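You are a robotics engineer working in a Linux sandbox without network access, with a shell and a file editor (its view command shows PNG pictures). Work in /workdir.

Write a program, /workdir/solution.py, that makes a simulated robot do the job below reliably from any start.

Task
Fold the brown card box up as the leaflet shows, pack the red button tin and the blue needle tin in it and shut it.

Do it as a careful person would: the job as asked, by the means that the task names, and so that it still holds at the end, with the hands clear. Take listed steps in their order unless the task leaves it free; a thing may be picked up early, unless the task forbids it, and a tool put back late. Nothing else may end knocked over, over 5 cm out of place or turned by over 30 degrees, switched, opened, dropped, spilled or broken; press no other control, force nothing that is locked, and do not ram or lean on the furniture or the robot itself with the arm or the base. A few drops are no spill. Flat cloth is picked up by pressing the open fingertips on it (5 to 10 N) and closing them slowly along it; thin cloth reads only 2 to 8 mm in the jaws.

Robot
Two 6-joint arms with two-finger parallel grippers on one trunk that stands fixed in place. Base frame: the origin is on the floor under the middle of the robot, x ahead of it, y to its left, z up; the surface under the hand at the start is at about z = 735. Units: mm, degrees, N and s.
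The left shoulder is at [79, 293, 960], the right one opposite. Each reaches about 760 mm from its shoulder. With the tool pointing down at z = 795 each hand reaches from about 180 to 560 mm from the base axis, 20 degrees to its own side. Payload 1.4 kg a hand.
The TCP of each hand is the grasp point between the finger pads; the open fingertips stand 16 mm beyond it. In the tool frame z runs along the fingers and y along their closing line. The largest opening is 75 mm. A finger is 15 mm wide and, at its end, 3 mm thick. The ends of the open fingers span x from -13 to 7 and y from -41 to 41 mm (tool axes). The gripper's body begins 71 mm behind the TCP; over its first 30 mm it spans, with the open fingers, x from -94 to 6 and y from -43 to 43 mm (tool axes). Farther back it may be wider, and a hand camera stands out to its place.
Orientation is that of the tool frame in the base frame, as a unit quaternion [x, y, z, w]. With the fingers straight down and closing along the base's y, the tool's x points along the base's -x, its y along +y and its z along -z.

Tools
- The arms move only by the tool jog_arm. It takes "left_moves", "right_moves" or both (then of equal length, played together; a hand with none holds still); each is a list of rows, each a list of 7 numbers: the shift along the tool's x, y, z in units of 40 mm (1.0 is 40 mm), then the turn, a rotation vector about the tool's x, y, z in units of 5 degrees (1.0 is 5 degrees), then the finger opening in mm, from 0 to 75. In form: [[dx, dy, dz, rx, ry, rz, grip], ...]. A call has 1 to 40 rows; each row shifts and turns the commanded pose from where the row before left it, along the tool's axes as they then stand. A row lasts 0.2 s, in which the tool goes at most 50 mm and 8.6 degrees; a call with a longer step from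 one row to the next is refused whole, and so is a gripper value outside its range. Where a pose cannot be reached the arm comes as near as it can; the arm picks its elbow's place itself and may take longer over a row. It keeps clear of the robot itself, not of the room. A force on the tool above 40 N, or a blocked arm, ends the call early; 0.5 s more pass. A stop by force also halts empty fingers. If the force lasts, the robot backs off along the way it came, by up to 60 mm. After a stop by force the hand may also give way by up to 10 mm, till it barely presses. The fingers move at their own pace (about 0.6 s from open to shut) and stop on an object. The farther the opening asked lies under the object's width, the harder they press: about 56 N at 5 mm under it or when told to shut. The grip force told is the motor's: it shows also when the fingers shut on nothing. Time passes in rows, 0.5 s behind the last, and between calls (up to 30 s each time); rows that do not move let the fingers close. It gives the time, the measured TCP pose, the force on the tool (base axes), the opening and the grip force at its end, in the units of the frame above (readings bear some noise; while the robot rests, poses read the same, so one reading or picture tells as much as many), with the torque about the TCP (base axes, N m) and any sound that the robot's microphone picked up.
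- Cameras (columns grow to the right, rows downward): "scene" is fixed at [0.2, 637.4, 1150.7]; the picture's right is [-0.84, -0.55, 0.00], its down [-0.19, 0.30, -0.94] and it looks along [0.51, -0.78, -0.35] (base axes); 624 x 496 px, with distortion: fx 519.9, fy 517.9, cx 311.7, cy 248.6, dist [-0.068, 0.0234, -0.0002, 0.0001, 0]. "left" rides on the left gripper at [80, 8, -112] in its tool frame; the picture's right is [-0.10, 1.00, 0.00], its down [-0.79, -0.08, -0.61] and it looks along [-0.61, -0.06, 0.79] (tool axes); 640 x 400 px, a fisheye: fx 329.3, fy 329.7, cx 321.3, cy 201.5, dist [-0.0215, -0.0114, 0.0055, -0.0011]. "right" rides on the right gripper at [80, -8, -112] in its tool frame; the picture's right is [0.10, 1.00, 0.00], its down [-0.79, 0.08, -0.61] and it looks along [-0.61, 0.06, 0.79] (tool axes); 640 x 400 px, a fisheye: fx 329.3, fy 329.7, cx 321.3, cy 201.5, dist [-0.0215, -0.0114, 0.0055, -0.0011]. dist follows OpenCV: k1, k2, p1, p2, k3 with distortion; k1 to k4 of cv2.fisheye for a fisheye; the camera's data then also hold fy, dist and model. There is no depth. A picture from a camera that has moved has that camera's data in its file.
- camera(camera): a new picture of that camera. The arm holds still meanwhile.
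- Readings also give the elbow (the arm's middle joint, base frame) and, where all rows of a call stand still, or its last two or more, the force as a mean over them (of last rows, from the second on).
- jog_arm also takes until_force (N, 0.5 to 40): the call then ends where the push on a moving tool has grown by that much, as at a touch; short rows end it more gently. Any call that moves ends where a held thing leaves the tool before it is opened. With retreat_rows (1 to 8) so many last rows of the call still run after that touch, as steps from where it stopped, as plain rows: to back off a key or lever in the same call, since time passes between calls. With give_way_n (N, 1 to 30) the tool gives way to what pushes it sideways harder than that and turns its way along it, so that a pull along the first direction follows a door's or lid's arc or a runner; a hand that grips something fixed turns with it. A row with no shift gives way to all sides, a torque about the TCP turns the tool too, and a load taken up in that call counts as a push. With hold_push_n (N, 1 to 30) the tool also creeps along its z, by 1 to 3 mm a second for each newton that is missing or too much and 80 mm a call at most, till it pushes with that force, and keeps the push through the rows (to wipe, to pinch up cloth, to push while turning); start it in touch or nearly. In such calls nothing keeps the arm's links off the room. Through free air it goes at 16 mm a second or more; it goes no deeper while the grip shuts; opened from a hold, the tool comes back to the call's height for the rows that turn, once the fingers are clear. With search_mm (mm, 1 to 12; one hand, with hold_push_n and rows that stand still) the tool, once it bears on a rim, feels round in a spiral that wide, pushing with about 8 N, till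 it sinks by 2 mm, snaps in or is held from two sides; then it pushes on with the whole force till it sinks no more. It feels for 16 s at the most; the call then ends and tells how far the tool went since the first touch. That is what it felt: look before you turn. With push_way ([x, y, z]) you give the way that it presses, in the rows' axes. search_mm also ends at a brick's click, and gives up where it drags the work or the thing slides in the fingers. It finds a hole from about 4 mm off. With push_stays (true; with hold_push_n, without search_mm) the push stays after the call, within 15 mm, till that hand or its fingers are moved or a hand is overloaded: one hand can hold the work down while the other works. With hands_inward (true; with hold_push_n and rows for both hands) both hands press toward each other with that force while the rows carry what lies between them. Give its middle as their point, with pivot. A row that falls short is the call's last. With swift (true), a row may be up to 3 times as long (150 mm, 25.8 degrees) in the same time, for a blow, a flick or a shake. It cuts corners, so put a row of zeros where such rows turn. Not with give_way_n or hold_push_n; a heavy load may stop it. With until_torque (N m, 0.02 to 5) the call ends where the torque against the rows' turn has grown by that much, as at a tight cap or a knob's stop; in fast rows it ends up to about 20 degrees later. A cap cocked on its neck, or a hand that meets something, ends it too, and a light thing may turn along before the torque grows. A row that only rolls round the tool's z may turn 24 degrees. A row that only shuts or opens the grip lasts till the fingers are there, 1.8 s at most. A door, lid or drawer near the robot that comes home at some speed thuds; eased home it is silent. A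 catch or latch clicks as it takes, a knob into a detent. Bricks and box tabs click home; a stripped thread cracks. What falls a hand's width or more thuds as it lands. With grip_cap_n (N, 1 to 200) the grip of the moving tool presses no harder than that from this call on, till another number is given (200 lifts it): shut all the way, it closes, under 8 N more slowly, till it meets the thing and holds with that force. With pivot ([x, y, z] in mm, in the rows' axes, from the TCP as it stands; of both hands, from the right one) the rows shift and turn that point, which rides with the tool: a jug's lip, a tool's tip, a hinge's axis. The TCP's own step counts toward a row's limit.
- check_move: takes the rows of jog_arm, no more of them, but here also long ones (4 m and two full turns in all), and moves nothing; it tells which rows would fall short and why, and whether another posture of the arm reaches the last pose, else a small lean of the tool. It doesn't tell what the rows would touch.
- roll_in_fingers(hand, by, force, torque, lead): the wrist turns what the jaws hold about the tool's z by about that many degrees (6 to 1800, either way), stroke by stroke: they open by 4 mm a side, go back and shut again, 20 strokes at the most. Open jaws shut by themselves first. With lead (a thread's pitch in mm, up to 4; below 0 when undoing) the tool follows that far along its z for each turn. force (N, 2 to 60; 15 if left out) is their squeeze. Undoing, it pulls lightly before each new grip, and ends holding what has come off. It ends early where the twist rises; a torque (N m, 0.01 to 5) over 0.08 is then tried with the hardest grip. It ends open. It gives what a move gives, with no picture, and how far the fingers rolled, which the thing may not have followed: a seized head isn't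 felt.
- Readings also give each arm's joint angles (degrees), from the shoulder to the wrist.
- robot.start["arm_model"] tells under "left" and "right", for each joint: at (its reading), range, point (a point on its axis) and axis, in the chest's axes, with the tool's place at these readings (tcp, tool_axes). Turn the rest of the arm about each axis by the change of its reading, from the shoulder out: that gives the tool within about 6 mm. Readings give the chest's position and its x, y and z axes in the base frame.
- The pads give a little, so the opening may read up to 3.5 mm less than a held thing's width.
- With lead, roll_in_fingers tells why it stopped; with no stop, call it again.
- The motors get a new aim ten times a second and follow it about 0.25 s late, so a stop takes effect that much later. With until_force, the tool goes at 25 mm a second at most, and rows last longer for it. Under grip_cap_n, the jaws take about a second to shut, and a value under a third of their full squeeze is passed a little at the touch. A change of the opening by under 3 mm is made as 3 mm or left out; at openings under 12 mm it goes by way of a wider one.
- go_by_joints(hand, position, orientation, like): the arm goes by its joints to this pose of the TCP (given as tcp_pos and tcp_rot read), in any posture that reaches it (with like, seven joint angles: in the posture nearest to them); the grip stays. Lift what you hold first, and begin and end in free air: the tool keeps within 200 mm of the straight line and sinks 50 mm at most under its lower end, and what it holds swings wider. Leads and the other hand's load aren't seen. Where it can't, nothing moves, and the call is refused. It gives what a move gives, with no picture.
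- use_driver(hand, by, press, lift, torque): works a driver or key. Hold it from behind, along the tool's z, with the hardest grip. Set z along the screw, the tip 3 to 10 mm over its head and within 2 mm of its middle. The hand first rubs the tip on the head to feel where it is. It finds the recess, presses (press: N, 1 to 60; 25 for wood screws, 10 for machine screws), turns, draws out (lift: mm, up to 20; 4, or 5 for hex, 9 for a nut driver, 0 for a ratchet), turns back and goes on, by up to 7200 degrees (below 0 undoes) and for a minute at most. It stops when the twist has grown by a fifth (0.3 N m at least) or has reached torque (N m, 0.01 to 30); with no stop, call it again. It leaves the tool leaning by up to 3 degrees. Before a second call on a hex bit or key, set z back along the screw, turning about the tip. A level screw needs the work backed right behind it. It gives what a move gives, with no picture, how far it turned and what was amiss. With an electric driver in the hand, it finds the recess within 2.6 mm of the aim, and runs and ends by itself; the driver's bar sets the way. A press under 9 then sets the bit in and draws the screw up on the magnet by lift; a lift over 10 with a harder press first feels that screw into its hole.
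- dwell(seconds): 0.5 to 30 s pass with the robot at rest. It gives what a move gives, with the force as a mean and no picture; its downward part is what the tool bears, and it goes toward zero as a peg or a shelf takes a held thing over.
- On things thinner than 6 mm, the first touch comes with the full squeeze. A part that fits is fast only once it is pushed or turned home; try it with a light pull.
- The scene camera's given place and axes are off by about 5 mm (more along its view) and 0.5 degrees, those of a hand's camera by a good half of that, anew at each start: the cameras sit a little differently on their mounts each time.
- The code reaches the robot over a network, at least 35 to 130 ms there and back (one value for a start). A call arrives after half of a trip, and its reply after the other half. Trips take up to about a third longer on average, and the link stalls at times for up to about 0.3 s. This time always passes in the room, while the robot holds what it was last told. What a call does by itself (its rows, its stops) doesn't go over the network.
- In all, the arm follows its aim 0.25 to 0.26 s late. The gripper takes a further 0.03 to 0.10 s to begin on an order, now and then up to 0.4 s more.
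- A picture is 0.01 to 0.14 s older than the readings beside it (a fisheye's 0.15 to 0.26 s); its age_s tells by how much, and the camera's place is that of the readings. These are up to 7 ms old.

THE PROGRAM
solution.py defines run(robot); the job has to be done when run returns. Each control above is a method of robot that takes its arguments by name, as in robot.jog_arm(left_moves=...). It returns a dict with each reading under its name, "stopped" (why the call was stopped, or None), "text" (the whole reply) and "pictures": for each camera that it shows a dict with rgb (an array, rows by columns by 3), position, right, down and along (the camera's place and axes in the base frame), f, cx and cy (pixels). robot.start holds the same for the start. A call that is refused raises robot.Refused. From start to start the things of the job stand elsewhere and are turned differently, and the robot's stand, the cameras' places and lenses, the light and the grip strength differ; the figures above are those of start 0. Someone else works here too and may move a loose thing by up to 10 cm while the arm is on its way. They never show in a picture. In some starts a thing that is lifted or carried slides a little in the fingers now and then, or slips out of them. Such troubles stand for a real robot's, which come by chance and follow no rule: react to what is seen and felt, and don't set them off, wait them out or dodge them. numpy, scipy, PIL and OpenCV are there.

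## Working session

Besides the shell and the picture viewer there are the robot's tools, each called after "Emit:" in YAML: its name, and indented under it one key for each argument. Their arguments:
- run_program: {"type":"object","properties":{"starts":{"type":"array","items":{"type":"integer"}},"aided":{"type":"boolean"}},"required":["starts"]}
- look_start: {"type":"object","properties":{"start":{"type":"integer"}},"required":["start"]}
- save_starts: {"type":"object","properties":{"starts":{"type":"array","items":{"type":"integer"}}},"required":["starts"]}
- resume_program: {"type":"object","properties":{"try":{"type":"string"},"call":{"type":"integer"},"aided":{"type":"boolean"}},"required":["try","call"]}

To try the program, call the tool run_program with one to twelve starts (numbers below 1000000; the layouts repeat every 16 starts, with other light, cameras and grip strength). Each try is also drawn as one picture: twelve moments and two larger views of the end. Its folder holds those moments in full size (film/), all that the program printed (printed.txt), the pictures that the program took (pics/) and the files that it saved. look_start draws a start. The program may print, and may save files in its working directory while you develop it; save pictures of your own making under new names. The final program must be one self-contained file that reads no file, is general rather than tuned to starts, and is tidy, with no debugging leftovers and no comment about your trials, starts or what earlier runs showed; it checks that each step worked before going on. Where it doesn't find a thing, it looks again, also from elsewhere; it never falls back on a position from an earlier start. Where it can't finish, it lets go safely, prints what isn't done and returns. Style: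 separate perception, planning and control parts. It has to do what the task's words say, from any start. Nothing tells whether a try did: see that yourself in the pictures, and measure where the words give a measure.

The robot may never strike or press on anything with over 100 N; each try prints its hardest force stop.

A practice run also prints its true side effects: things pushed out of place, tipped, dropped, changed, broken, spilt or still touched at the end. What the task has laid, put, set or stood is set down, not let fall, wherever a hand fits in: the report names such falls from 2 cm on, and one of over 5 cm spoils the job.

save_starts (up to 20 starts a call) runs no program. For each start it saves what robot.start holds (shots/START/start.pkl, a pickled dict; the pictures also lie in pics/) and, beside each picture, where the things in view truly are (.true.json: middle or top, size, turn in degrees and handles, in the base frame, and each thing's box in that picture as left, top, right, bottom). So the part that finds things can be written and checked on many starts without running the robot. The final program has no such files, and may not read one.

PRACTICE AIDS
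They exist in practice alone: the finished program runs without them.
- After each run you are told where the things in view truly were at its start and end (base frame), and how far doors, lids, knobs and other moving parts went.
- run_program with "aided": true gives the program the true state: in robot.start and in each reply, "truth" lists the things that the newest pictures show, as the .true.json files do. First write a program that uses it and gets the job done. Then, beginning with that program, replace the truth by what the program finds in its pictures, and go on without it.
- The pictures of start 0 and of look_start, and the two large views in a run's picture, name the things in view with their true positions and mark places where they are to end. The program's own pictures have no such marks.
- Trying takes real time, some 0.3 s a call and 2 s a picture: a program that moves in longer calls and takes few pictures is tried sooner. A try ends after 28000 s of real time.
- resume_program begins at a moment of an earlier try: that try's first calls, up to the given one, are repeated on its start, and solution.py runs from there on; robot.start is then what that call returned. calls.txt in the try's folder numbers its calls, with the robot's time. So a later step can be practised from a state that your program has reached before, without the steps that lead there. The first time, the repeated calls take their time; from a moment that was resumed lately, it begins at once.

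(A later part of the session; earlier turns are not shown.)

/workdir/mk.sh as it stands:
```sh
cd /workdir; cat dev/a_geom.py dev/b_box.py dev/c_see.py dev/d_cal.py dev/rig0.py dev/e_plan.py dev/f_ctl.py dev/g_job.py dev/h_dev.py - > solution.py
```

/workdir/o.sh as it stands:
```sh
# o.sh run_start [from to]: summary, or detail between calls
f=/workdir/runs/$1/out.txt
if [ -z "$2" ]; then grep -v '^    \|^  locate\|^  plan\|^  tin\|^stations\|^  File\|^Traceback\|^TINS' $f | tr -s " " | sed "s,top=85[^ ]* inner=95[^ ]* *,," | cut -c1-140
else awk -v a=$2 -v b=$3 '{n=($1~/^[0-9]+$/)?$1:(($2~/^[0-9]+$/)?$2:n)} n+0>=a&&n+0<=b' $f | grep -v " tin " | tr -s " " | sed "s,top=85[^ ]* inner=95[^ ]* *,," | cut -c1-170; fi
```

```bash
cd /workdir && sh o.sh 058_start29 579 750 | cut -c1-160
```

```text
 locate 583 r [-1.4 -0.8 -1.9 0.2] 42/64
 locate 584 l [-2.9 -3.3 -2.1 -0.9] 166/290
 585 l [-73.8 -0.2 51. ] e[ 1.2 -0.2 0.5] F[ 0 1 10] <414 44 736 y-68 t0> back=50 flap=65 front=90 inner=91 lfe=90 ls=90 lw=97 lid=45 rfe=90 rs=89 rw=89 top=88
 586 r [ -1.1 -1.2 128.4] e[-1.4 -1.2 2. ] F[1 0 3] back=78 lid=58
 587 r [25.2 -1.1 92.7] e[-2.8 -1.1 3.2] F[0 4 3] back=81 lbe=90 lid=60 rbe=95
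 588 l [-113.5 2.9 59.9] e[ 1.5 2.9 -0.6] F[ 2 4 -3] 
 589 r [17.6 -1.3 73. ] e[-0.3 -1.3 1. ] F[0 0 2] back=85 lid=73 rbe=90
 590 l [-92.4 0.8 97.3] e[-0.4 0.8 -1.4] F[0 0 1] 
 591 l [-56.3 2. 77. ] e[3.9 2. 3.2] F[-3 -1 2] r [16.1 -1.2 72.1] e[-1.8 -1.2 0.2] F[ 3 -3 2] <415 42 736 y-68 t0> flap=103 lid=75
 592 l [-60.5 2.4 55.1] e[5.4 2.4 5.4] F[-1 1 1] r [14.2 -1.5 65.9] e[-1.6 -1.5 -0.4] F[ 2 -2 2] <415 41 736 y-68 t0> flap=100 lid=80
 593 l [-105.4 3. 73.6] e[ 0.4 3. -1.1] F[ 2 2 -3] r [14.9 -1.1 62.4] e[ 0.4 -1.1 2.1] F[ 1 -4 4] flap=92 lid=82
 594 r [13.2 -1.2 51.4] e[-0.2 -1.2 -0.8] F[-1 0 2] back=87 flap=89 lid=91
 596 r [18.2 0.3 59.5] e[-0.2 0.3 -2.7] F[-2 6 -1] 
 597 r [ 39.1 0.7 118.5] e[ 0.7 0.7 -3.7] F[ 0 0 -2] 
LOOK 602 t1188 [414 43 y-68]<415 41 y-68> q0.78 back=88/87 lid=94/91 flap=62/88 lbe=95/89 rbe=96/89
 locate 606 l [ 0.2 1.6 -1.2 -0.4] 70/107
 607 l [-60.3 -0.5 50.2] e[-0.3 -0.5 -0.3] F[-2 -3 9] flap=87 lid=93
 609 l [-59.3 0.7 55.8] e[ 0.7 0.7 -2.7] F[ 1 2 -1] 
LOOK 614 t1215 [415 40 y-68]<415 41 y-68> q0.83 back=88/87 lid=92/93 lbe=95/89 rbe=96/89
DONE
```

```bash
cd /workdir; sh mk.sh </dev/null
```

```text
(no output)
```

Emit:
run_program:
  starts: [18,26,30,16,21,23,24,19]
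  aided: true

```text
start 18: the program ran to its end; ended at 1062 s after 512 calls; force stops 0; side effects: none; picture: runs/059_start18/film.png
truly, at the start (base frame, mm): brown card box middle [399.0, 91.0, 736.0], turned -87.0 degrees; red button tin middle [358.0, 321.0, 744.0], turned -97.0 degrees; brown card box inside top [400.0, 91.0, 738.0], turned -87.0 degrees; blue needle tin middle [367.0, -118.0, 744.0], turned -61.0 degrees; brown card box left front ear middle [292.0, 187.0, 736.0], turned to -0.0 degrees (shut 90.0, open 0.0); brown card box right front ear middle [301.0, -15.0, 736.0], turned to -0.0 degrees (shut 90.0, open 0.0); brown card box right side middle [403.0, -10.0, 736.0], turned to -0.0 degrees (shut 90.0, open 0.0); brown card box left side middle [394.0, 192.0, 736.0], turned to -0.0 degrees (shut 90.0, open 0.0); brown card box front wall middle [297.0, 86.0, 736.0], turned to -0.0 degrees (shut 90.0, open 0.0); brown card box wall top middle [270.0, 85.0, 736.0], turned to -0.0 degrees (shut 90.0, open 0.0); brown card box inner wall middle [242.0, 84.0, 736.0], turned to 0.0 degrees (shut 90.0, open 0.0); brown card box right back ear middle [504.0, -6.0, 736.0], turned to 0.0 degrees (shut 90.0, open 0.0); brown card box left back ear middle [495.0, 196.0, 736.0], turned to 0.0 degrees (shut 90.0, open 0.0); brown card box back wall middle [500.0, 95.0, 736.0], turned to -0.0 degrees (shut 90.0, open 0.0); brown card box right lid wing middle [603.0, 9.0, 736.0], turned to 0.0 degrees (shut 90.0, open 0.0); brown card box left lid wing middle [595.0, 191.0, 736.0], turned to 0.0 degrees (shut 90.0, open 0.0)
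truly, at the end (base frame, mm): brown card box middle [410.0, 70.0, 736.0], turned -155.0 degrees; red button tin middle [358.0, 321.0, 744.0], turned -97.0 degrees; brown card box inside top [411.0, 68.0, 738.0], turned -155.0 degrees; blue needle tin middle [313.0, -250.0, 744.0], turned 117.0 degrees; brown card box wall top middle [379.0, 137.0, 786.0], turned to 88.4 degrees (shut 90.0, open 0.0); brown card box front wall middle [378.0, 140.0, 761.0], turned to 89.4 degrees (shut 90.0, open 0.0); brown card box right lid wing middle [427.0, -139.0, 771.0], turned to 89.1 degrees (shut 90.0, open 0.0); brown card box inner wall middle [381.0, 133.0, 761.0], turned to 90.8 degrees (shut 90.0, open 0.0); brown card box right side middle [341.0, 38.0, 761.0], turned to 90.1 degrees (shut 90.0, open 0.0); brown card box right back ear middle [395.0, -14.0, 761.0], turned to 96.2 degrees (shut 90.0, open 0.0); brown card box left side middle [480.0, 102.0, 761.0], turned to 90.1 degrees (shut 90.0, open 0.0); brown card box lid middle [492.0, -108.0, 752.0], turned to -2.2 degrees (shut 90.0, open 0.0); brown card box lid flap middle [525.0, -179.0, 779.0], turned to 62.7 degrees (shut 90.0, open 0.0); brown card box back wall middle [453.0, -22.0, 740.0], turned to 8.9 degrees (shut 90.0, open 0.0); brown card box left back ear middle [484.0, 28.0, 761.0], turned to 97.9 degrees (shut 90.0, open 0.0); brown card box left lid wing middle [556.0, -80.0, 771.0], turned to 96.6 degrees (shut 90.0, open 0.0)
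truly, parts that move: brown card box left front ear turns from 90 (shut) to 0 (open) degrees: -0 at the start, -75.2 to 144.4 on the way, 89.6 at the end; brown card box right front ear turns from 90 (shut) to 0 (open) degrees: -0 at the start, -73.1 to 146.1 on the way, 89.6 at the end; brown card box right side turns from 90 (shut) to 0 (open) degrees: -0 at the start, -0 to 159.2 on the way, 90.1 at the end; brown card box left side turns from 90 (shut) to 0 (open) degrees: -0 at the start, -0 to 159.8 on the way, 90.1 at the end; brown card box front wall turns from 90 (shut) to 0 (open) degrees: -0 at the start, -0 to 90.5 on the way, 89.4 at the end; brown card box wall top turns from 90 (shut) to 0 (open) degrees: -0 at the start, -0 to 97.4 on the way, 88.4 at the end; brown card box inner wall turns from 90 (shut) to 0 (open) degrees: 0 at the start, -1.4 to 107.6 on the way, 90.8 at the end; brown card box right back ear turns from 90 (shut) to 0 (open) degrees: 0 at the start, -73.1 to 163.6 on the way, 96.2 at the end

start 26: the program ran to its end; ended at 1121 s after 568 calls; force stops 0; side effects: none; picture: runs/059_start26/film.png
truly, at the start (base frame, mm): brown card box middle [426.0, 3.0, 736.0], turned -116.0 degrees; red button tin middle [418.0, 221.0, 744.0], turned -57.0 degrees; brown card box inside top [428.0, 2.0, 738.0], turned -116.0 degrees; blue needle tin middle [421.0, -219.0, 744.0], turned -66.0 degrees; brown card box right front ear middle [290.0, -44.0, 736.0], turned to -0.0 degrees (shut 90.0, open 0.0); brown card box right side middle [382.0, -88.0, 736.0], turned to -0.0 degrees (shut 90.0, open 0.0); brown card box front wall middle [335.0, 47.0, 736.0], turned to -0.0 degrees (shut 90.0, open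 0.0); brown card box right back ear middle [473.0, -131.0, 736.0], turned to 0.0 degrees (shut 90.0, open 0.0); brown card box inner wall middle [285.0, 71.0, 736.0], turned to 0.0 degrees (shut 90.0, open 0.0); brown card box left front ear middle [377.0, 139.0, 736.0], turned to -0.0 degrees (shut 90.0, open 0.0); brown card box wall top middle [310.0, 59.0, 736.0], turned to -0.0 degrees (shut 90.0, open 0.0); brown card box back wall middle [517.0, -41.0, 736.0], turned to -0.0 degrees (shut 90.0, open 0.0); brown card box left side middle [470.0, 94.0, 736.0], turned to -0.0 degrees (shut 90.0, open 0.0); brown card box right lid wing middle [568.0, -165.0, 736.0], turned to 0.0 degrees (shut 90.0, open 0.0); brown card box left back ear middle [561.0, 51.0, 736.0], turned to 0.0 degrees (shut 90.0, open 0.0); brown card box lid middle [604.0, -82.0, 736.0], turned to 0.0 degrees (shut 90.0, open 0.0)
truly, at the end (base frame, mm): brown card box middle [419.0, 32.0, 736.0], turned -158.0 degrees; brown card box wall top middle [392.0, 100.0, 786.0], turned to 89.3 degrees (shut 90.0, open 0.0); brown card box front wall middle [391.0, 103.0, 761.0], turned to 89.5 degrees (shut 90.0, open 0.0); brown card box lid flap middle [395.0, 93.0, 763.0], turned to 84.7 degrees (shut 90.0, open 0.0); brown card box inner wall middle [394.0, 97.0, 761.0], turned to 91.2 degrees (shut 90.0, open 0.0); brown card box lid middle [422.0, 25.0, 784.0], turned to 93.5 degrees (shut 90.0, open 0.0); brown card box right back ear middle [401.0, -55.0, 761.0], turned to 89.8 degrees (shut 90.0, open 0.0); brown card box right lid wing middle [354.0, 1.0, 765.0], turned to 89.4 degrees (shut 90.0, open 0.0); brown card box back wall middle [448.0, -41.0, 761.0], turned to 87.5 degrees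 (shut 90.0, open 0.0); brown card box right side middle [348.0, 3.0, 761.0], turned to 90.0 degrees (shut 90.0, open 0.0); brown card box left side middle [491.0, 60.0, 761.0], turned to 90.1 degrees (shut 90.0, open 0.0)
truly, parts that move: brown card box right front ear turns from 90 (shut) to 0 (open) degrees: -0 at the start, -76 to 148.5 on the way, 89.6 at the end; brown card box right side turns from 90 (shut) to 0 (open) degrees: -0 at the start, -0 to 160 on the way, 90 at the end; brown card box front wall turns from 90 (shut) to 0 (open) degrees: -0 at the start, -0 to 90.6 on the way, 89.5 at the end; brown card box right back ear turns from 90 (shut) to 0 (open) degrees: 0 at the start, -75.9 to 160.3 on the way, 89.8 at the end; brown card box inner wall turns from 90 (shut) to 0 (open) degrees: 0 at the start, -0.9 to 111 on the way, 91.2 at the end; brown card box left front ear turns from 90 (shut) to 0 (open) degrees: -0 at the start, -68.1 to 147.7 on the way, 89.6 at the end; brown card box wall top turns from 90 (shut) to 0 (open) degrees: -0 at the start, -1.2 to 95.3 on the way, 89.3 at the end; brown card box back wall turns from 90 (shut) to 0 (open) degrees: -0 at the start, -0.1 to 90.7 on the way, 87.5 at the end

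start 30: the program ran to its end; ended at 910 s after 493 calls; force stops 0; side effects: none; picture: runs/059_start30/film.png
truly, at the start (base frame, mm): brown card box middle [400.0, -67.0, 736.0], turned -121.0 degrees; red button tin middle [341.0, 190.0, 744.0], turned -90.0 degrees; brown card box inside top [401.0, -68.0, 738.0], turned -121.0 degrees; blue needle tin middle [346.0, -268.0, 744.0], turned -83.0 degrees; brown card box left front ear middle [364.0, 72.0, 736.0], turned to -0.0 degrees (shut 90.0, open 0.0); brown card box right side middle [348.0, -154.0, 736.0], turned to -0.0 degrees (shut 90.0, open 0.0); brown card box right back ear middle [434.0, -206.0, 736.0], turned to 0.0 degrees (shut 90.0, open 0.0); brown card box inner wall middle [266.0, 13.0, 736.0], turned to 0.0 degrees (shut 90.0, open 0.0); brown card box wall top middle [289.0, -1.0, 736.0], turned to -0.0 degrees (shut 90.0, open 0.0); brown card box front wall middle [313.0, -15.0, 736.0], turned to -0.0 degrees (shut 90.0, open 0.0); brown card box left side middle [452.0, 19.0, 736.0], turned to -0.0 degrees (shut 90.0, open 0.0); brown card box right front ear middle [260.0, -101.0, 736.0], turned to -0.0 degrees (shut 90.0, open 0.0); brown card box back wall middle [487.0, -120.0, 736.0], turned to -0.0 degrees (shut 90.0, open 0.0); brown card box right lid wing middle [525.0, -248.0, 736.0], turned to 0.0 degrees (shut 90.0, open 0.0); brown card box lid middle [569.0, -169.0, 736.0], turned to 0.0 degrees (shut 90.0, open 0.0); brown card box left back ear middle [538.0, -33.0, 736.0], turned to 0.0 degrees (shut 90.0, open 0.0)
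truly, at the end (base frame, mm): brown card box middle [408.0, 42.0, 736.0], turned -160.0 degrees; red button tin middle [311.0, 295.0, 744.0], turned -61.0 degrees; blue needle tin middle [341.0, -315.0, 744.0], turned 97.0 degrees; brown card box wall top middle [383.0, 111.0, 786.0], turned to 87.8 degrees (shut 90.0, open 0.0); brown card box left side middle [480.0, 69.0, 761.0], turned to 90.1 degrees (shut 90.0, open 0.0); brown card box inner wall middle [384.0, 108.0, 762.0], turned to 91.3 degrees (shut 90.0, open 0.0); brown card box left back ear middle [478.0, -6.0, 761.0], turned to 96.9 degrees (shut 90.0, open 0.0); brown card box right side middle [336.0, 16.0, 761.0], turned to 89.9 degrees (shut 90.0, open 0.0); brown card box right back ear middle [385.0, -39.0, 761.0], turned to 100.9 degrees (shut 90.0, open 0.0); brown card box front wall middle [382.0, 114.0, 761.0], turned to 89.4 degrees (shut 90.0, open 0.0); brown card box right lid wing middle [408.0, -167.0, 771.0], turned to 89.4 degrees (shut 90.0, open 0.0); brown card box back wall middle [443.0, -53.0, 739.0], turned to 5.7 degrees (shut 90.0, open 0.0); brown card box lid middle [476.0, -142.0, 752.0], turned to 2.5 degrees (shut 90.0, open 0.0); brown card box lid flap middle [502.0, -215.0, 780.0], turned to 60.3 degrees (shut 90.0, open 0.0); brown card box left lid wing middle [542.0, -118.0, 770.0], turned to 95.8 degrees (shut 90.0, open 0.0); card box leaflet middle [828.0, -22.0, 868.0], turned -85.0 degrees
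truly, parts that move: brown card box left front ear turns from 90 (shut) to 0 (open) degrees: -0 at the start, -68.5 to 145.8 on the way, 89.6 at the end; brown card box right side turns from 90 (shut) to 0 (open) degrees: -0 at the start, -0 to 160.4 on the way, 89.9 at the end; brown card box right back ear turns from 90 (shut) to 0 (open) degrees: 0 at the start, -77.1 to 172 on the way, 100.9 at the end; brown card box inner wall turns from 90 (shut) to 0 (open) degrees: 0 at the start, -1 to 108.7 on the way, 91.3 at the end; brown card box wall top turns from 90 (shut) to 0 (open) degrees: -0 at the start, -1.3 to 93 on the way, 87.8 at the end; brown card box front wall turns from 90 (shut) to 0 (open) degrees: -0 at the start, -0 to 90.6 on the way, 89.4 at the end; brown card box left side turns from 90 (shut) to 0 (open) degrees: -0 at the start, -0 to 157.7 on the way, 90.1 at the end; brown card box right front ear turns from 90 (shut) to 0 (open) degrees: -0 at the start, -77.2 to 147.8 on the way, 89.6 at the end

start 16: the program ran to its end; ended at 1039 s after 525 calls; force stops 0; side effects: none; picture: runs/059_start16/film.png
truly, at the start (base frame, mm): brown card box middle [432.0, 23.0, 736.0], turned -123.0 degrees; red button tin middle [431.0, 241.0, 744.0], turned -92.0 degrees; brown card box inside top [433.0, 22.0, 738.0], turned -123.0 degrees; blue needle tin middle [398.0, -252.0, 744.0], turned -105.0 degrees; brown card box right side middle [376.0, -62.0, 736.0], turned to -0.0 degrees (shut 90.0, open 0.0); brown card box right back ear middle [460.0, -117.0, 736.0], turned to 0.0 degrees (shut 90.0, open 0.0); brown card box inner wall middle [301.0, 109.0, 736.0], turned to 0.0 degrees (shut 90.0, open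 0.0); brown card box wall top middle [324.0, 94.0, 736.0], turned to -0.0 degrees (shut 90.0, open 0.0); brown card box front wall middle [347.0, 79.0, 736.0], turned to -0.0 degrees (shut 90.0, open 0.0); brown card box left front ear middle [402.0, 164.0, 736.0], turned to -0.0 degrees (shut 90.0, open 0.0); brown card box right front ear middle [290.0, -5.0, 736.0], turned to -0.0 degrees (shut 90.0, open 0.0); brown card box right lid wing middle [549.0, -163.0, 736.0], turned to 0.0 degrees (shut 90.0, open 0.0); brown card box back wall middle [516.0, -33.0, 736.0], turned to -0.0 degrees (shut 90.0, open 0.0); brown card box left side middle [487.0, 107.0, 736.0], turned to -0.0 degrees (shut 90.0, open 0.0); brown card box lid middle [596.0, -86.0, 736.0], turned to 0.0 degrees (shut 90.0, open 0.0); brown card box left back ear middle [571.0, 52.0, 736.0], turned to 0.0 degrees (shut 90.0, open 0.0)
truly, at the end (base frame, mm): brown card box middle [413.0, 51.0, 736.0], turned -157.0 degrees; brown card box wall top middle [385.0, 119.0, 786.0], turned to 88.1 degrees (shut 90.0, open 0.0); brown card box lid flap middle [388.0, 111.0, 766.0], turned to 87.1 degrees (shut 90.0, open 0.0); brown card box front wall middle [383.0, 122.0, 761.0], turned to 89.4 degrees (shut 90.0, open 0.0); brown card box inner wall middle [386.0, 115.0, 762.0], turned to 91.1 degrees (shut 90.0, open 0.0); brown card box lid middle [416.0, 44.0, 786.0], turned to 92.5 degrees (shut 90.0, open 0.0); brown card box right back ear middle [396.0, -36.0, 761.0], turned to 89.7 degrees (shut 90.0, open 0.0); brown card box right lid wing middle [348.0, 19.0, 767.0], turned to 89.9 degrees (shut 90.0, open 0.0); brown card box right side middle [342.0, 21.0, 761.0], turned to 90.3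 degrees (shut 90.0, open 0.0); brown card box back wall middle [443.0, -21.0, 761.0], turned to 87.4 degrees (shut 90.0, open 0.0); brown card box left side middle [483.0, 80.0, 761.0], turned to 90.2 degrees (shut 90.0, open 0.0)
truly, parts that move: brown card box right side turns from 90 (shut) to 0 (open) degrees: -0 at the start, -0 to 160.7 on the way, 90.3 at the end; brown card box right back ear turns from 90 (shut) to 0 (open) degrees: 0 at the start, -77.9 to 161 on the way, 89.7 at the end; brown card box inner wall turns from 90 (shut) to 0 (open) degrees: 0 at the start, -0.8 to 110.1 on the way, 91.1 at the end; brown card box wall top turns from 90 (shut) to 0 (open) degrees: -0 at the start, -0.9 to 97.3 on the way, 88.1 at the end; brown card box front wall turns from 90 (shut) to 0 (open) degrees: -0 at the start, -0 to 90.6 on the way, 89.4 at the end; brown card box left front ear turns from 90 (shut) to 0 (open) degrees: -0 at the start, -68.9 to 146.4 on the way, 89.6 at the end; brown card box right front ear turns from 90 (shut) to 0 (open) degrees: -0 at the start, -77.9 to 145.8 on the way, 89.6 at the end; brown card box right lid wing turns from 90 (shut) to 0 (open) degrees: 0 at the start, 0 to 164.1 on the way, 89.9 at the end

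start 21: the program ran to its end; ended at 1001 s after 508 calls; force stops 0; side effects: none; picture: runs/059_start21/film.png
truly, at the start (base frame, mm): brown card box middle [351.0, -72.0, 736.0], turned -87.0 degrees; red button tin middle [330.0, 204.0, 744.0], turned -74.0 degrees; brown card box inside top [352.0, -71.0, 738.0], turned -87.0 degrees; blue needle tin middle [306.0, -283.0, 744.0], turned -101.0 degrees; brown card box right side middle [357.0, -173.0, 736.0], turned to -0.0 degrees (shut 90.0, open 0.0); brown card box left side middle [344.0, 29.0, 736.0], turned to -0.0 degrees (shut 90.0, open 0.0); brown card box right front ear middle [254.0, -179.0, 736.0], turned to -0.0 degrees (shut 90.0, open 0.0); brown card box left front ear middle [242.0, 23.0, 736.0], turned to -0.0 degrees (shut 90.0, open 0.0); brown card box right back ear middle [457.0, -166.0, 736.0], turned to 0.0 degrees (shut 90.0, open 0.0); brown card box left back ear middle [445.0, 35.0, 736.0], turned to 0.0 degrees (shut 90.0, open 0.0); brown card box front wall middle [249.0, -78.0, 736.0], turned to -0.0 degrees (shut 90.0, open 0.0); brown card box wall top middle [222.0, -79.0, 736.0], turned to -0.0 degrees (shut 90.0, open 0.0); brown card box back wall middle [452.0, -65.0, 736.0], turned to -0.0 degrees (shut 90.0, open 0.0); brown card box inner wall middle [194.0, -81.0, 736.0], turned to 0.0 degrees (shut 90.0, open 0.0); brown card box left lid wing middle [545.0, 31.0, 736.0], turned to 0.0 degrees (shut 90.0, open 0.0); brown card box right lid wing middle [556.0, -150.0, 736.0], turned to 0.0 degrees (shut 90.0, open 0.0)
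truly, at the end (base frame, mm): brown card box middle [412.0, 46.0, 736.0], turned -158.0 degrees; brown card box wall top middle [385.0, 115.0, 786.0], turned to 87.9 degrees (shut 90.0, open 0.0); brown card box lid flap middle [388.0, 107.0, 765.0], turned to 87.1 degrees (shut 90.0, open 0.0); brown card box front wall middle [384.0, 118.0, 761.0], turned to 89.4 degrees (shut 90.0, open 0.0); brown card box inner wall middle [386.0, 111.0, 762.0], turned to 91.2 degrees (shut 90.0, open 0.0); brown card box lid middle [415.0, 40.0, 785.0], turned to 92.6 degrees (shut 90.0, open 0.0); brown card box right back ear middle [393.0, -40.0, 761.0], turned to 89.5 degrees (shut 90.0, open 0.0); brown card box right lid wing middle [346.0, 16.0, 767.0], turned to 89.2 degrees (shut 90.0, open 0.0); brown card box back wall middle [440.0, -26.0, 761.0], turned to 87.5 degrees (shut 90.0, open 0.0); brown card box right side middle [341.0, 18.0, 761.0], turned to 89.5 degrees (shut 90.0, open 0.0); brown card box left side middle [483.0, 75.0, 761.0], turned to 89.9 degrees (shut 90.0, open 0.0); small orange t-shirt middle [501.0, 518.0, 766.0], its own corners (two of the hem, then the upper outer ends) [[469.0, 507.0, 744.0], [495.0, 500.0, 736.0], [559.0, 432.0, 736.0], [474.0, 618.0, 737.0]], the middle of its top edge [545.0, 535.0, 737.0], 21% lying open; card box leaflet middle [789.0, -79.0, 868.0], turned -92.0 degrees
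truly, parts that move: brown card box right side turns from 90 (shut) to 0 (open) degrees: -0 at the start, -0 to 160.5 on the way, 89.5 at the end; brown card box left side turns from 90 (shut) to 0 (open) degrees: -0 at the start, -0 to 159.9 on the way, 89.9 at the end; brown card box right front ear turns from 90 (shut) to 0 (open) degrees: -0 at the start, -77.3 to 146 on the way, 89.6 at the end; brown card box left front ear turns from 90 (shut) to 0 (open) degrees: -0 at the start, -75.4 to 146.4 on the way, 89.6 at the end; brown card box right back ear turns from 90 (shut) to 0 (open) degrees: 0 at the start, -77.3 to 159.2 on the way, 89.5 at the end; brown card box left back ear turns from 90 (shut) to 0 (open) degrees: 0 at the start, -75.3 to 151.7 on the way, 89.4 at the end; brown card box front wall turns from 90 (shut) to 0 (open) degrees: -0 at the start, -0 to 90.5 on the way, 89.4 at the end; brown card box wall top turns from 90 (shut) to 0 (open) degrees: -0 at the start, -1.2 to 88.7 on the way, 87.9 at the end

start 23: the program ran to its end; ended at 999 s after 525 calls; force stops 0; side effects: none; picture: runs/059_start23/film.png
truly, at the start (base frame, mm): brown card box middle [444.0, -2.0, 736.0], turned -59.0 degrees; red button tin middle [414.0, 222.0, 744.0], turned -79.0 degrees; brown card box inside top [446.0, -1.0, 738.0], turned -59.0 degrees; blue needle tin middle [429.0, -236.0, 744.0], turned -95.0 degrees; brown card box right front ear middle [409.0, -142.0, 736.0], turned to -0.0 degrees (shut 90.0, open 0.0); brown card box left side middle [391.0, 84.0, 736.0], turned to -0.0 degrees (shut 90.0, open 0.0); brown card box inner wall middle [310.0, -84.0, 736.0], turned to 0.0 degrees (shut 90.0,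 open 0.0); brown card box wall top middle [334.0, -69.0, 736.0], turned to -0.0 degrees (shut 90.0, open 0.0); brown card box left back ear middle [477.0, 137.0, 736.0], turned to 0.0 degrees (shut 90.0, open 0.0); brown card box front wall middle [358.0, -55.0, 736.0], turned to -0.0 degrees (shut 90.0, open 0.0); brown card box left front ear middle [304.0, 31.0, 736.0], turned to -0.0 degrees (shut 90.0, open 0.0); brown card box right side middle [497.0, -88.0, 736.0], turned to -0.0 degrees (shut 90.0, open 0.0); brown card box left lid wing middle [568.0, 180.0, 736.0], turned to 0.0 degrees (shut 90.0, open 0.0); brown card box back wall middle [530.0, 51.0, 736.0], turned to -0.0 degrees (shut 90.0, open 0.0); brown card box lid middle [612.0, 101.0, 736.0], turned to 0.0 degrees (shut 90.0, open 0.0); brown card box right back ear middle [583.0, -35.0, 736.0], turned to 0.0 degrees (shut 90.0, open 0.0)
truly, at the end (base frame, mm): brown card box middle [413.0, 38.0, 736.0], turned -160.0 degrees; brown card box wall top middle [388.0, 108.0, 786.0], turned to 88.4 degrees (shut 90.0, open 0.0); brown card box lid flap middle [391.0, 100.0, 765.0], turned to 87.0 degrees (shut 90.0, open 0.0); brown card box front wall middle [387.0, 111.0, 761.0], turned to 89.4 degrees (shut 90.0, open 0.0); brown card box inner wall middle [389.0, 104.0, 761.0], turned to 90.8 degrees (shut 90.0, open 0.0); brown card box lid middle [415.0, 32.0, 785.0], turned to 92.6 degrees (shut 90.0, open 0.0); brown card box right back ear middle [391.0, -47.0, 761.0], turned to 89.7 degrees (shut 90.0, open 0.0); brown card box right lid wing middle [346.0, 10.0, 767.0], turned to 88.4 degrees (shut 90.0, open 0.0); brown card box back wall middle [439.0, -35.0, 761.0], turned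 to 87.4 degrees (shut 90.0, open 0.0); brown card box right side middle [341.0, 13.0, 761.0], turned to 90.1 degrees (shut 90.0, open 0.0); brown card box left side middle [485.0, 64.0, 761.0], turned to 90.1 degrees (shut 90.0, open 0.0)
truly, parts that move: brown card box right front ear turns from 90 (shut) to 0 (open) degrees: -0 at the start, -61.8 to 146.8 on the way, 89.6 at the end; brown card box left side turns from 90 (shut) to 0 (open) degrees: -0 at the start, -0 to 159.3 on the way, 90.1 at the end; brown card box inner wall turns from 90 (shut) to 0 (open) degrees: 0 at the start, -1.3 to 110.3 on the way, 90.8 at the end; brown card box wall top turns from 90 (shut) to 0 (open) degrees: -0 at the start, -1.6 to 88.6 on the way, 88.4 at the end; brown card box left back ear turns from 90 (shut) to 0 (open) degrees: 0 at the start, -73.4 to 166 on the way, 89.4 at the end; brown card box front wall turns from 90 (shut) to 0 (open) degrees: -0 at the start, -0 to 90.6 on the way, 89.4 at the end; brown card box left front ear turns from 90 (shut) to 0 (open) degrees: -0 at the start, -73.4 to 143.2 on the way, 89.6 at the end; brown card box right side turns from 90 (shut) to 0 (open) degrees: -0 at the start, -0 to 155.7 on the way, 90.1 at the end

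start 24: the program ran to its end; ended at 812 s after 407 calls; force stops 1, the hardest at 40 N; side effects: none; picture: runs/059_start24/film.png
truly, at the start (base frame, mm): brown card box middle [396.0, -109.0, 736.0], turned -110.0 degrees; red button tin middle [364.0, 161.0, 744.0], turned -72.0 degrees; brown card box inside top [397.0, -110.0, 738.0], turned -110.0 degrees; blue needle tin middle [359.0, -352.0, 744.0], turned -121.0 degrees; brown card box left front ear middle [334.0, 21.0, 736.0], turned to -0.0 degrees (shut 90.0, open 0.0); brown card box inner wall middle [248.0, -56.0, 736.0], turned to 0.0 degrees (shut 90.0, open 0.0); brown card box wall top middle [274.0, -65.0, 736.0], turned to -0.0 degrees (shut 90.0, open 0.0); brown card box front wall middle [300.0, -74.0, 736.0], turned to -0.0 degrees (shut 90.0, open 0.0); brown card box right side middle [361.0, -204.0, 736.0], turned to -0.0 degrees (shut 90.0, open 0.0); brown card box right front ear middle [265.0, -169.0, 736.0], turned to -0.0 degrees (shut 90.0, open 0.0); brown card box left side middle [430.0, -14.0, 736.0], turned to -0.0 degrees (shut 90.0, open 0.0); brown card box right back ear middle [456.0, -238.0, 736.0], turned to 0.0 degrees (shut 90.0, open 0.0); brown card box back wall middle [491.0, -144.0, 736.0], turned to -0.0 degrees (shut 90.0, open 0.0); brown card box left back ear middle [525.0, -48.0, 736.0], turned to 0.0 degrees (shut 90.0, open 0.0); brown card box right lid wing middle [553.0, -263.0, 736.0], turned to 0.0 degrees (shut 90.0, open 0.0); brown card box lid middle [581.0, -176.0, 736.0], turned to 0.0 degrees (shut 90.0, open 0.0)
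truly, at the end (base frame, mm): brown card box middle [414.0, 43.0, 736.0], turned -160.0 degrees; red button tin middle [315.0, 295.0, 744.0], turned -17.0 degrees; blue needle tin middle [359.0, -352.0, 744.0], turned -121.0 degrees; brown card box left side middle [486.0, 69.0, 761.0], turned to 90.2 degrees (shut 90.0, open 0.0); brown card box left back ear middle [484.0, -5.0, 761.0], turned to 98.0 degrees (shut 90.0, open 0.0); brown card box wall top middle [389.0, 112.0, 786.0], turned to 87.9 degrees (shut 90.0, open 0.0); brown card box right back ear middle [392.0, -40.0, 761.0], turned to 95.1 degrees (shut 90.0, open 0.0); brown card box inner wall middle [390.0, 109.0, 762.0], turned to 91.3 degrees (shut 90.0, open 0.0); brown card box right side middle [342.0, 17.0, 761.0], turned to 90.1 degrees (shut 90.0, open 0.0); brown card box right lid wing middle [413.0, -166.0, 772.0], turned to 89.2 degrees (shut 90.0, open 0.0); brown card box front wall middle [388.0, 115.0, 761.0], turned to 89.4 degrees (shut 90.0, open 0.0); brown card box back wall middle [449.0, -52.0, 739.0], turned to 6.3 degrees (shut 90.0, open 0.0); brown card box lid middle [481.0, -141.0, 753.0], turned to 2.6 degrees (shut 90.0, open 0.0); brown card box lid flap middle [507.0, -213.0, 783.0], turned to 63.9 degrees (shut 90.0, open 0.0); brown card box left lid wing middle [546.0, -118.0, 772.0], turned to 99.9 degrees (shut 90.0, open 0.0); card box leaflet middle [843.0, -121.0, 868.0], turned -90.0 degrees
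truly, parts that move: brown card box left front ear turns from 90 (shut) to 0 (open) degrees: -0 at the start, -71 to 146.1 on the way, 89.6 at the end; brown card box inner wall turns from 90 (shut) to 0 (open) degrees: 0 at the start, -1 to 108.6 on the way, 91.3 at the end; brown card box wall top turns from 90 (shut) to 0 (open) degrees: -0 at the start, -1.4 to 89.1 on the way, 87.9 at the end; brown card box front wall turns from 90 (shut) to 0 (open) degrees: -0 at the start, -0 to 90.6 on the way, 89.4 at the end; brown card box right side turns from 90 (shut) to 0 (open) degrees: -0 at the start, -0 to 160.7 on the way, 90.1 at the end; brown card box right front ear turns from 90 (shut) to 0 (open) degrees: -0 at the start, -78.1 to 146.1 on the way, 89.6 at the end; brown card box left side turns from 90 (shut) to 0 (open) degrees: -0 at the start, -0 to 158.5 on the way, 90.2 at the end; brown card box right back ear turns from 90 (shut) to 0 (open) degrees: 0 at the start, -78 to 162.2 on the way, 95.1 at the end

start 19: the program ran to its end; ended at 1073 s after 561 calls; force stops 0; side effects: none; picture: runs/059_start19/film.png
truly, at the start (base frame, mm): brown card box middle [453.0, -28.0, 736.0], turned -121.0 degrees; red button tin middle [614.0, 155.0, 744.0], turned -143.0 degrees; brown card box inside top [454.0, -29.0, 738.0], turned -121.0 degrees; blue needle tin middle [301.0, -177.0, 744.0], turned -105.0 degrees; brown card box right front ear middle [313.0, -61.0, 736.0], turned to -0.0 degrees (shut 90.0, open 0.0); brown card box right side middle [401.0, -114.0, 736.0], turned to -0.0 degrees (shut 90.0, open 0.0); brown card box front wall middle [366.0, 25.0, 736.0], turned to -0.0 degrees (shut 90.0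, open 0.0); brown card box wall top middle [342.0, 39.0, 736.0], turned to -0.0 degrees (shut 90.0, open 0.0); brown card box inner wall middle [318.0, 53.0, 736.0], turned to 0.0 degrees (shut 90.0, open 0.0); brown card box right back ear middle [487.0, -166.0, 736.0], turned to 0.0 degrees (shut 90.0, open 0.0); brown card box back wall middle [539.0, -80.0, 736.0], turned to -0.0 degrees (shut 90.0, open 0.0); brown card box left front ear middle [417.0, 112.0, 736.0], turned to -0.0 degrees (shut 90.0, open 0.0); brown card box left side middle [505.0, 59.0, 736.0], turned to -0.0 degrees (shut 90.0, open 0.0); brown card box right lid wing middle [578.0, -209.0, 736.0], turned to 0.0 degrees (shut 90.0, open 0.0); brown card box left back ear middle [591.0, 7.0, 736.0], turned to 0.0 degrees (shut 90.0, open 0.0); brown card box lid middle [622.0, -129.0, 736.0], turned to 0.0 degrees (shut 90.0, open 0.0)
truly, at the end (base frame, mm): brown card box middle [404.0, 38.0, 736.0], turned -157.0 degrees; brown card box wall top middle [376.0, 106.0, 786.0], turned to 87.7 degrees (shut 90.0, open 0.0); brown card box lid flap middle [379.0, 98.0, 766.0], turned to 87.1 degrees (shut 90.0, open 0.0); brown card box front wall middle [375.0, 109.0, 761.0], turned to 89.4 degrees (shut 90.0, open 0.0); brown card box inner wall middle [377.0, 102.0, 762.0], turned to 91.5 degrees (shut 90.0, open 0.0); brown card box lid middle [407.0, 31.0, 786.0], turned to 92.5 degrees (shut 90.0, open 0.0); brown card box right back ear middle [387.0, -49.0, 761.0], turned to 89.4 degrees (shut 90.0, open 0.0); brown card box right lid wing middle [339.0, 7.0, 767.0], turned to 88.9 degrees (shut 90.0, open 0.0); brown card box right side middle [333.0, 9.0, 761.0], turned to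 89.2 degrees (shut 90.0, open 0.0); brown card box back wall middle [434.0, -34.0, 761.0], turned to 87.4 degrees (shut 90.0, open 0.0); brown card box left lid wing middle [471.0, 61.0, 767.0], turned to 94.2 degrees (shut 90.0, open 0.0); brown card box left side middle [475.0, 67.0, 761.0], turned to 90.1 degrees (shut 90.0, open 0.0)
truly, parts that move: brown card box right front ear turns from 90 (shut) to 0 (open) degrees: -0 at the start, -76.1 to 147.9 on the way, 89.6 at the end; brown card box right side turns from 90 (shut) to 0 (open) degrees: -0 at the start, -0 to 160.1 on the way, 89.2 at the end; brown card box front wall turns from 90 (shut) to 0 (open) degrees: -0 at the start, -0 to 90.5 on the way, 89.4 at the end; brown card box wall top turns from 90 (shut) to 0 (open) degrees: -0 at the start, -1.4 to 87.8 on the way, 87.7 at the end; brown card box inner wall turns from 90 (shut) to 0 (open) degrees: 0 at the start, -1.1 to 103 on the way, 91.5 at the end; brown card box right back ear turns from 90 (shut) to 0 (open) degrees: 0 at the start, -76 to 168.6 on the way, 89.4 at the end; brown card box back wall turns from 90 (shut) to 0 (open) degrees: -0 at the start, -0.4 to 90.8 on the way, 87.4 at the end; brown card box left front ear turns from 90 (shut) to 0 (open) degrees: -0 at the start, -60.8 to 147.1 on the way, 89.6 at the end
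```

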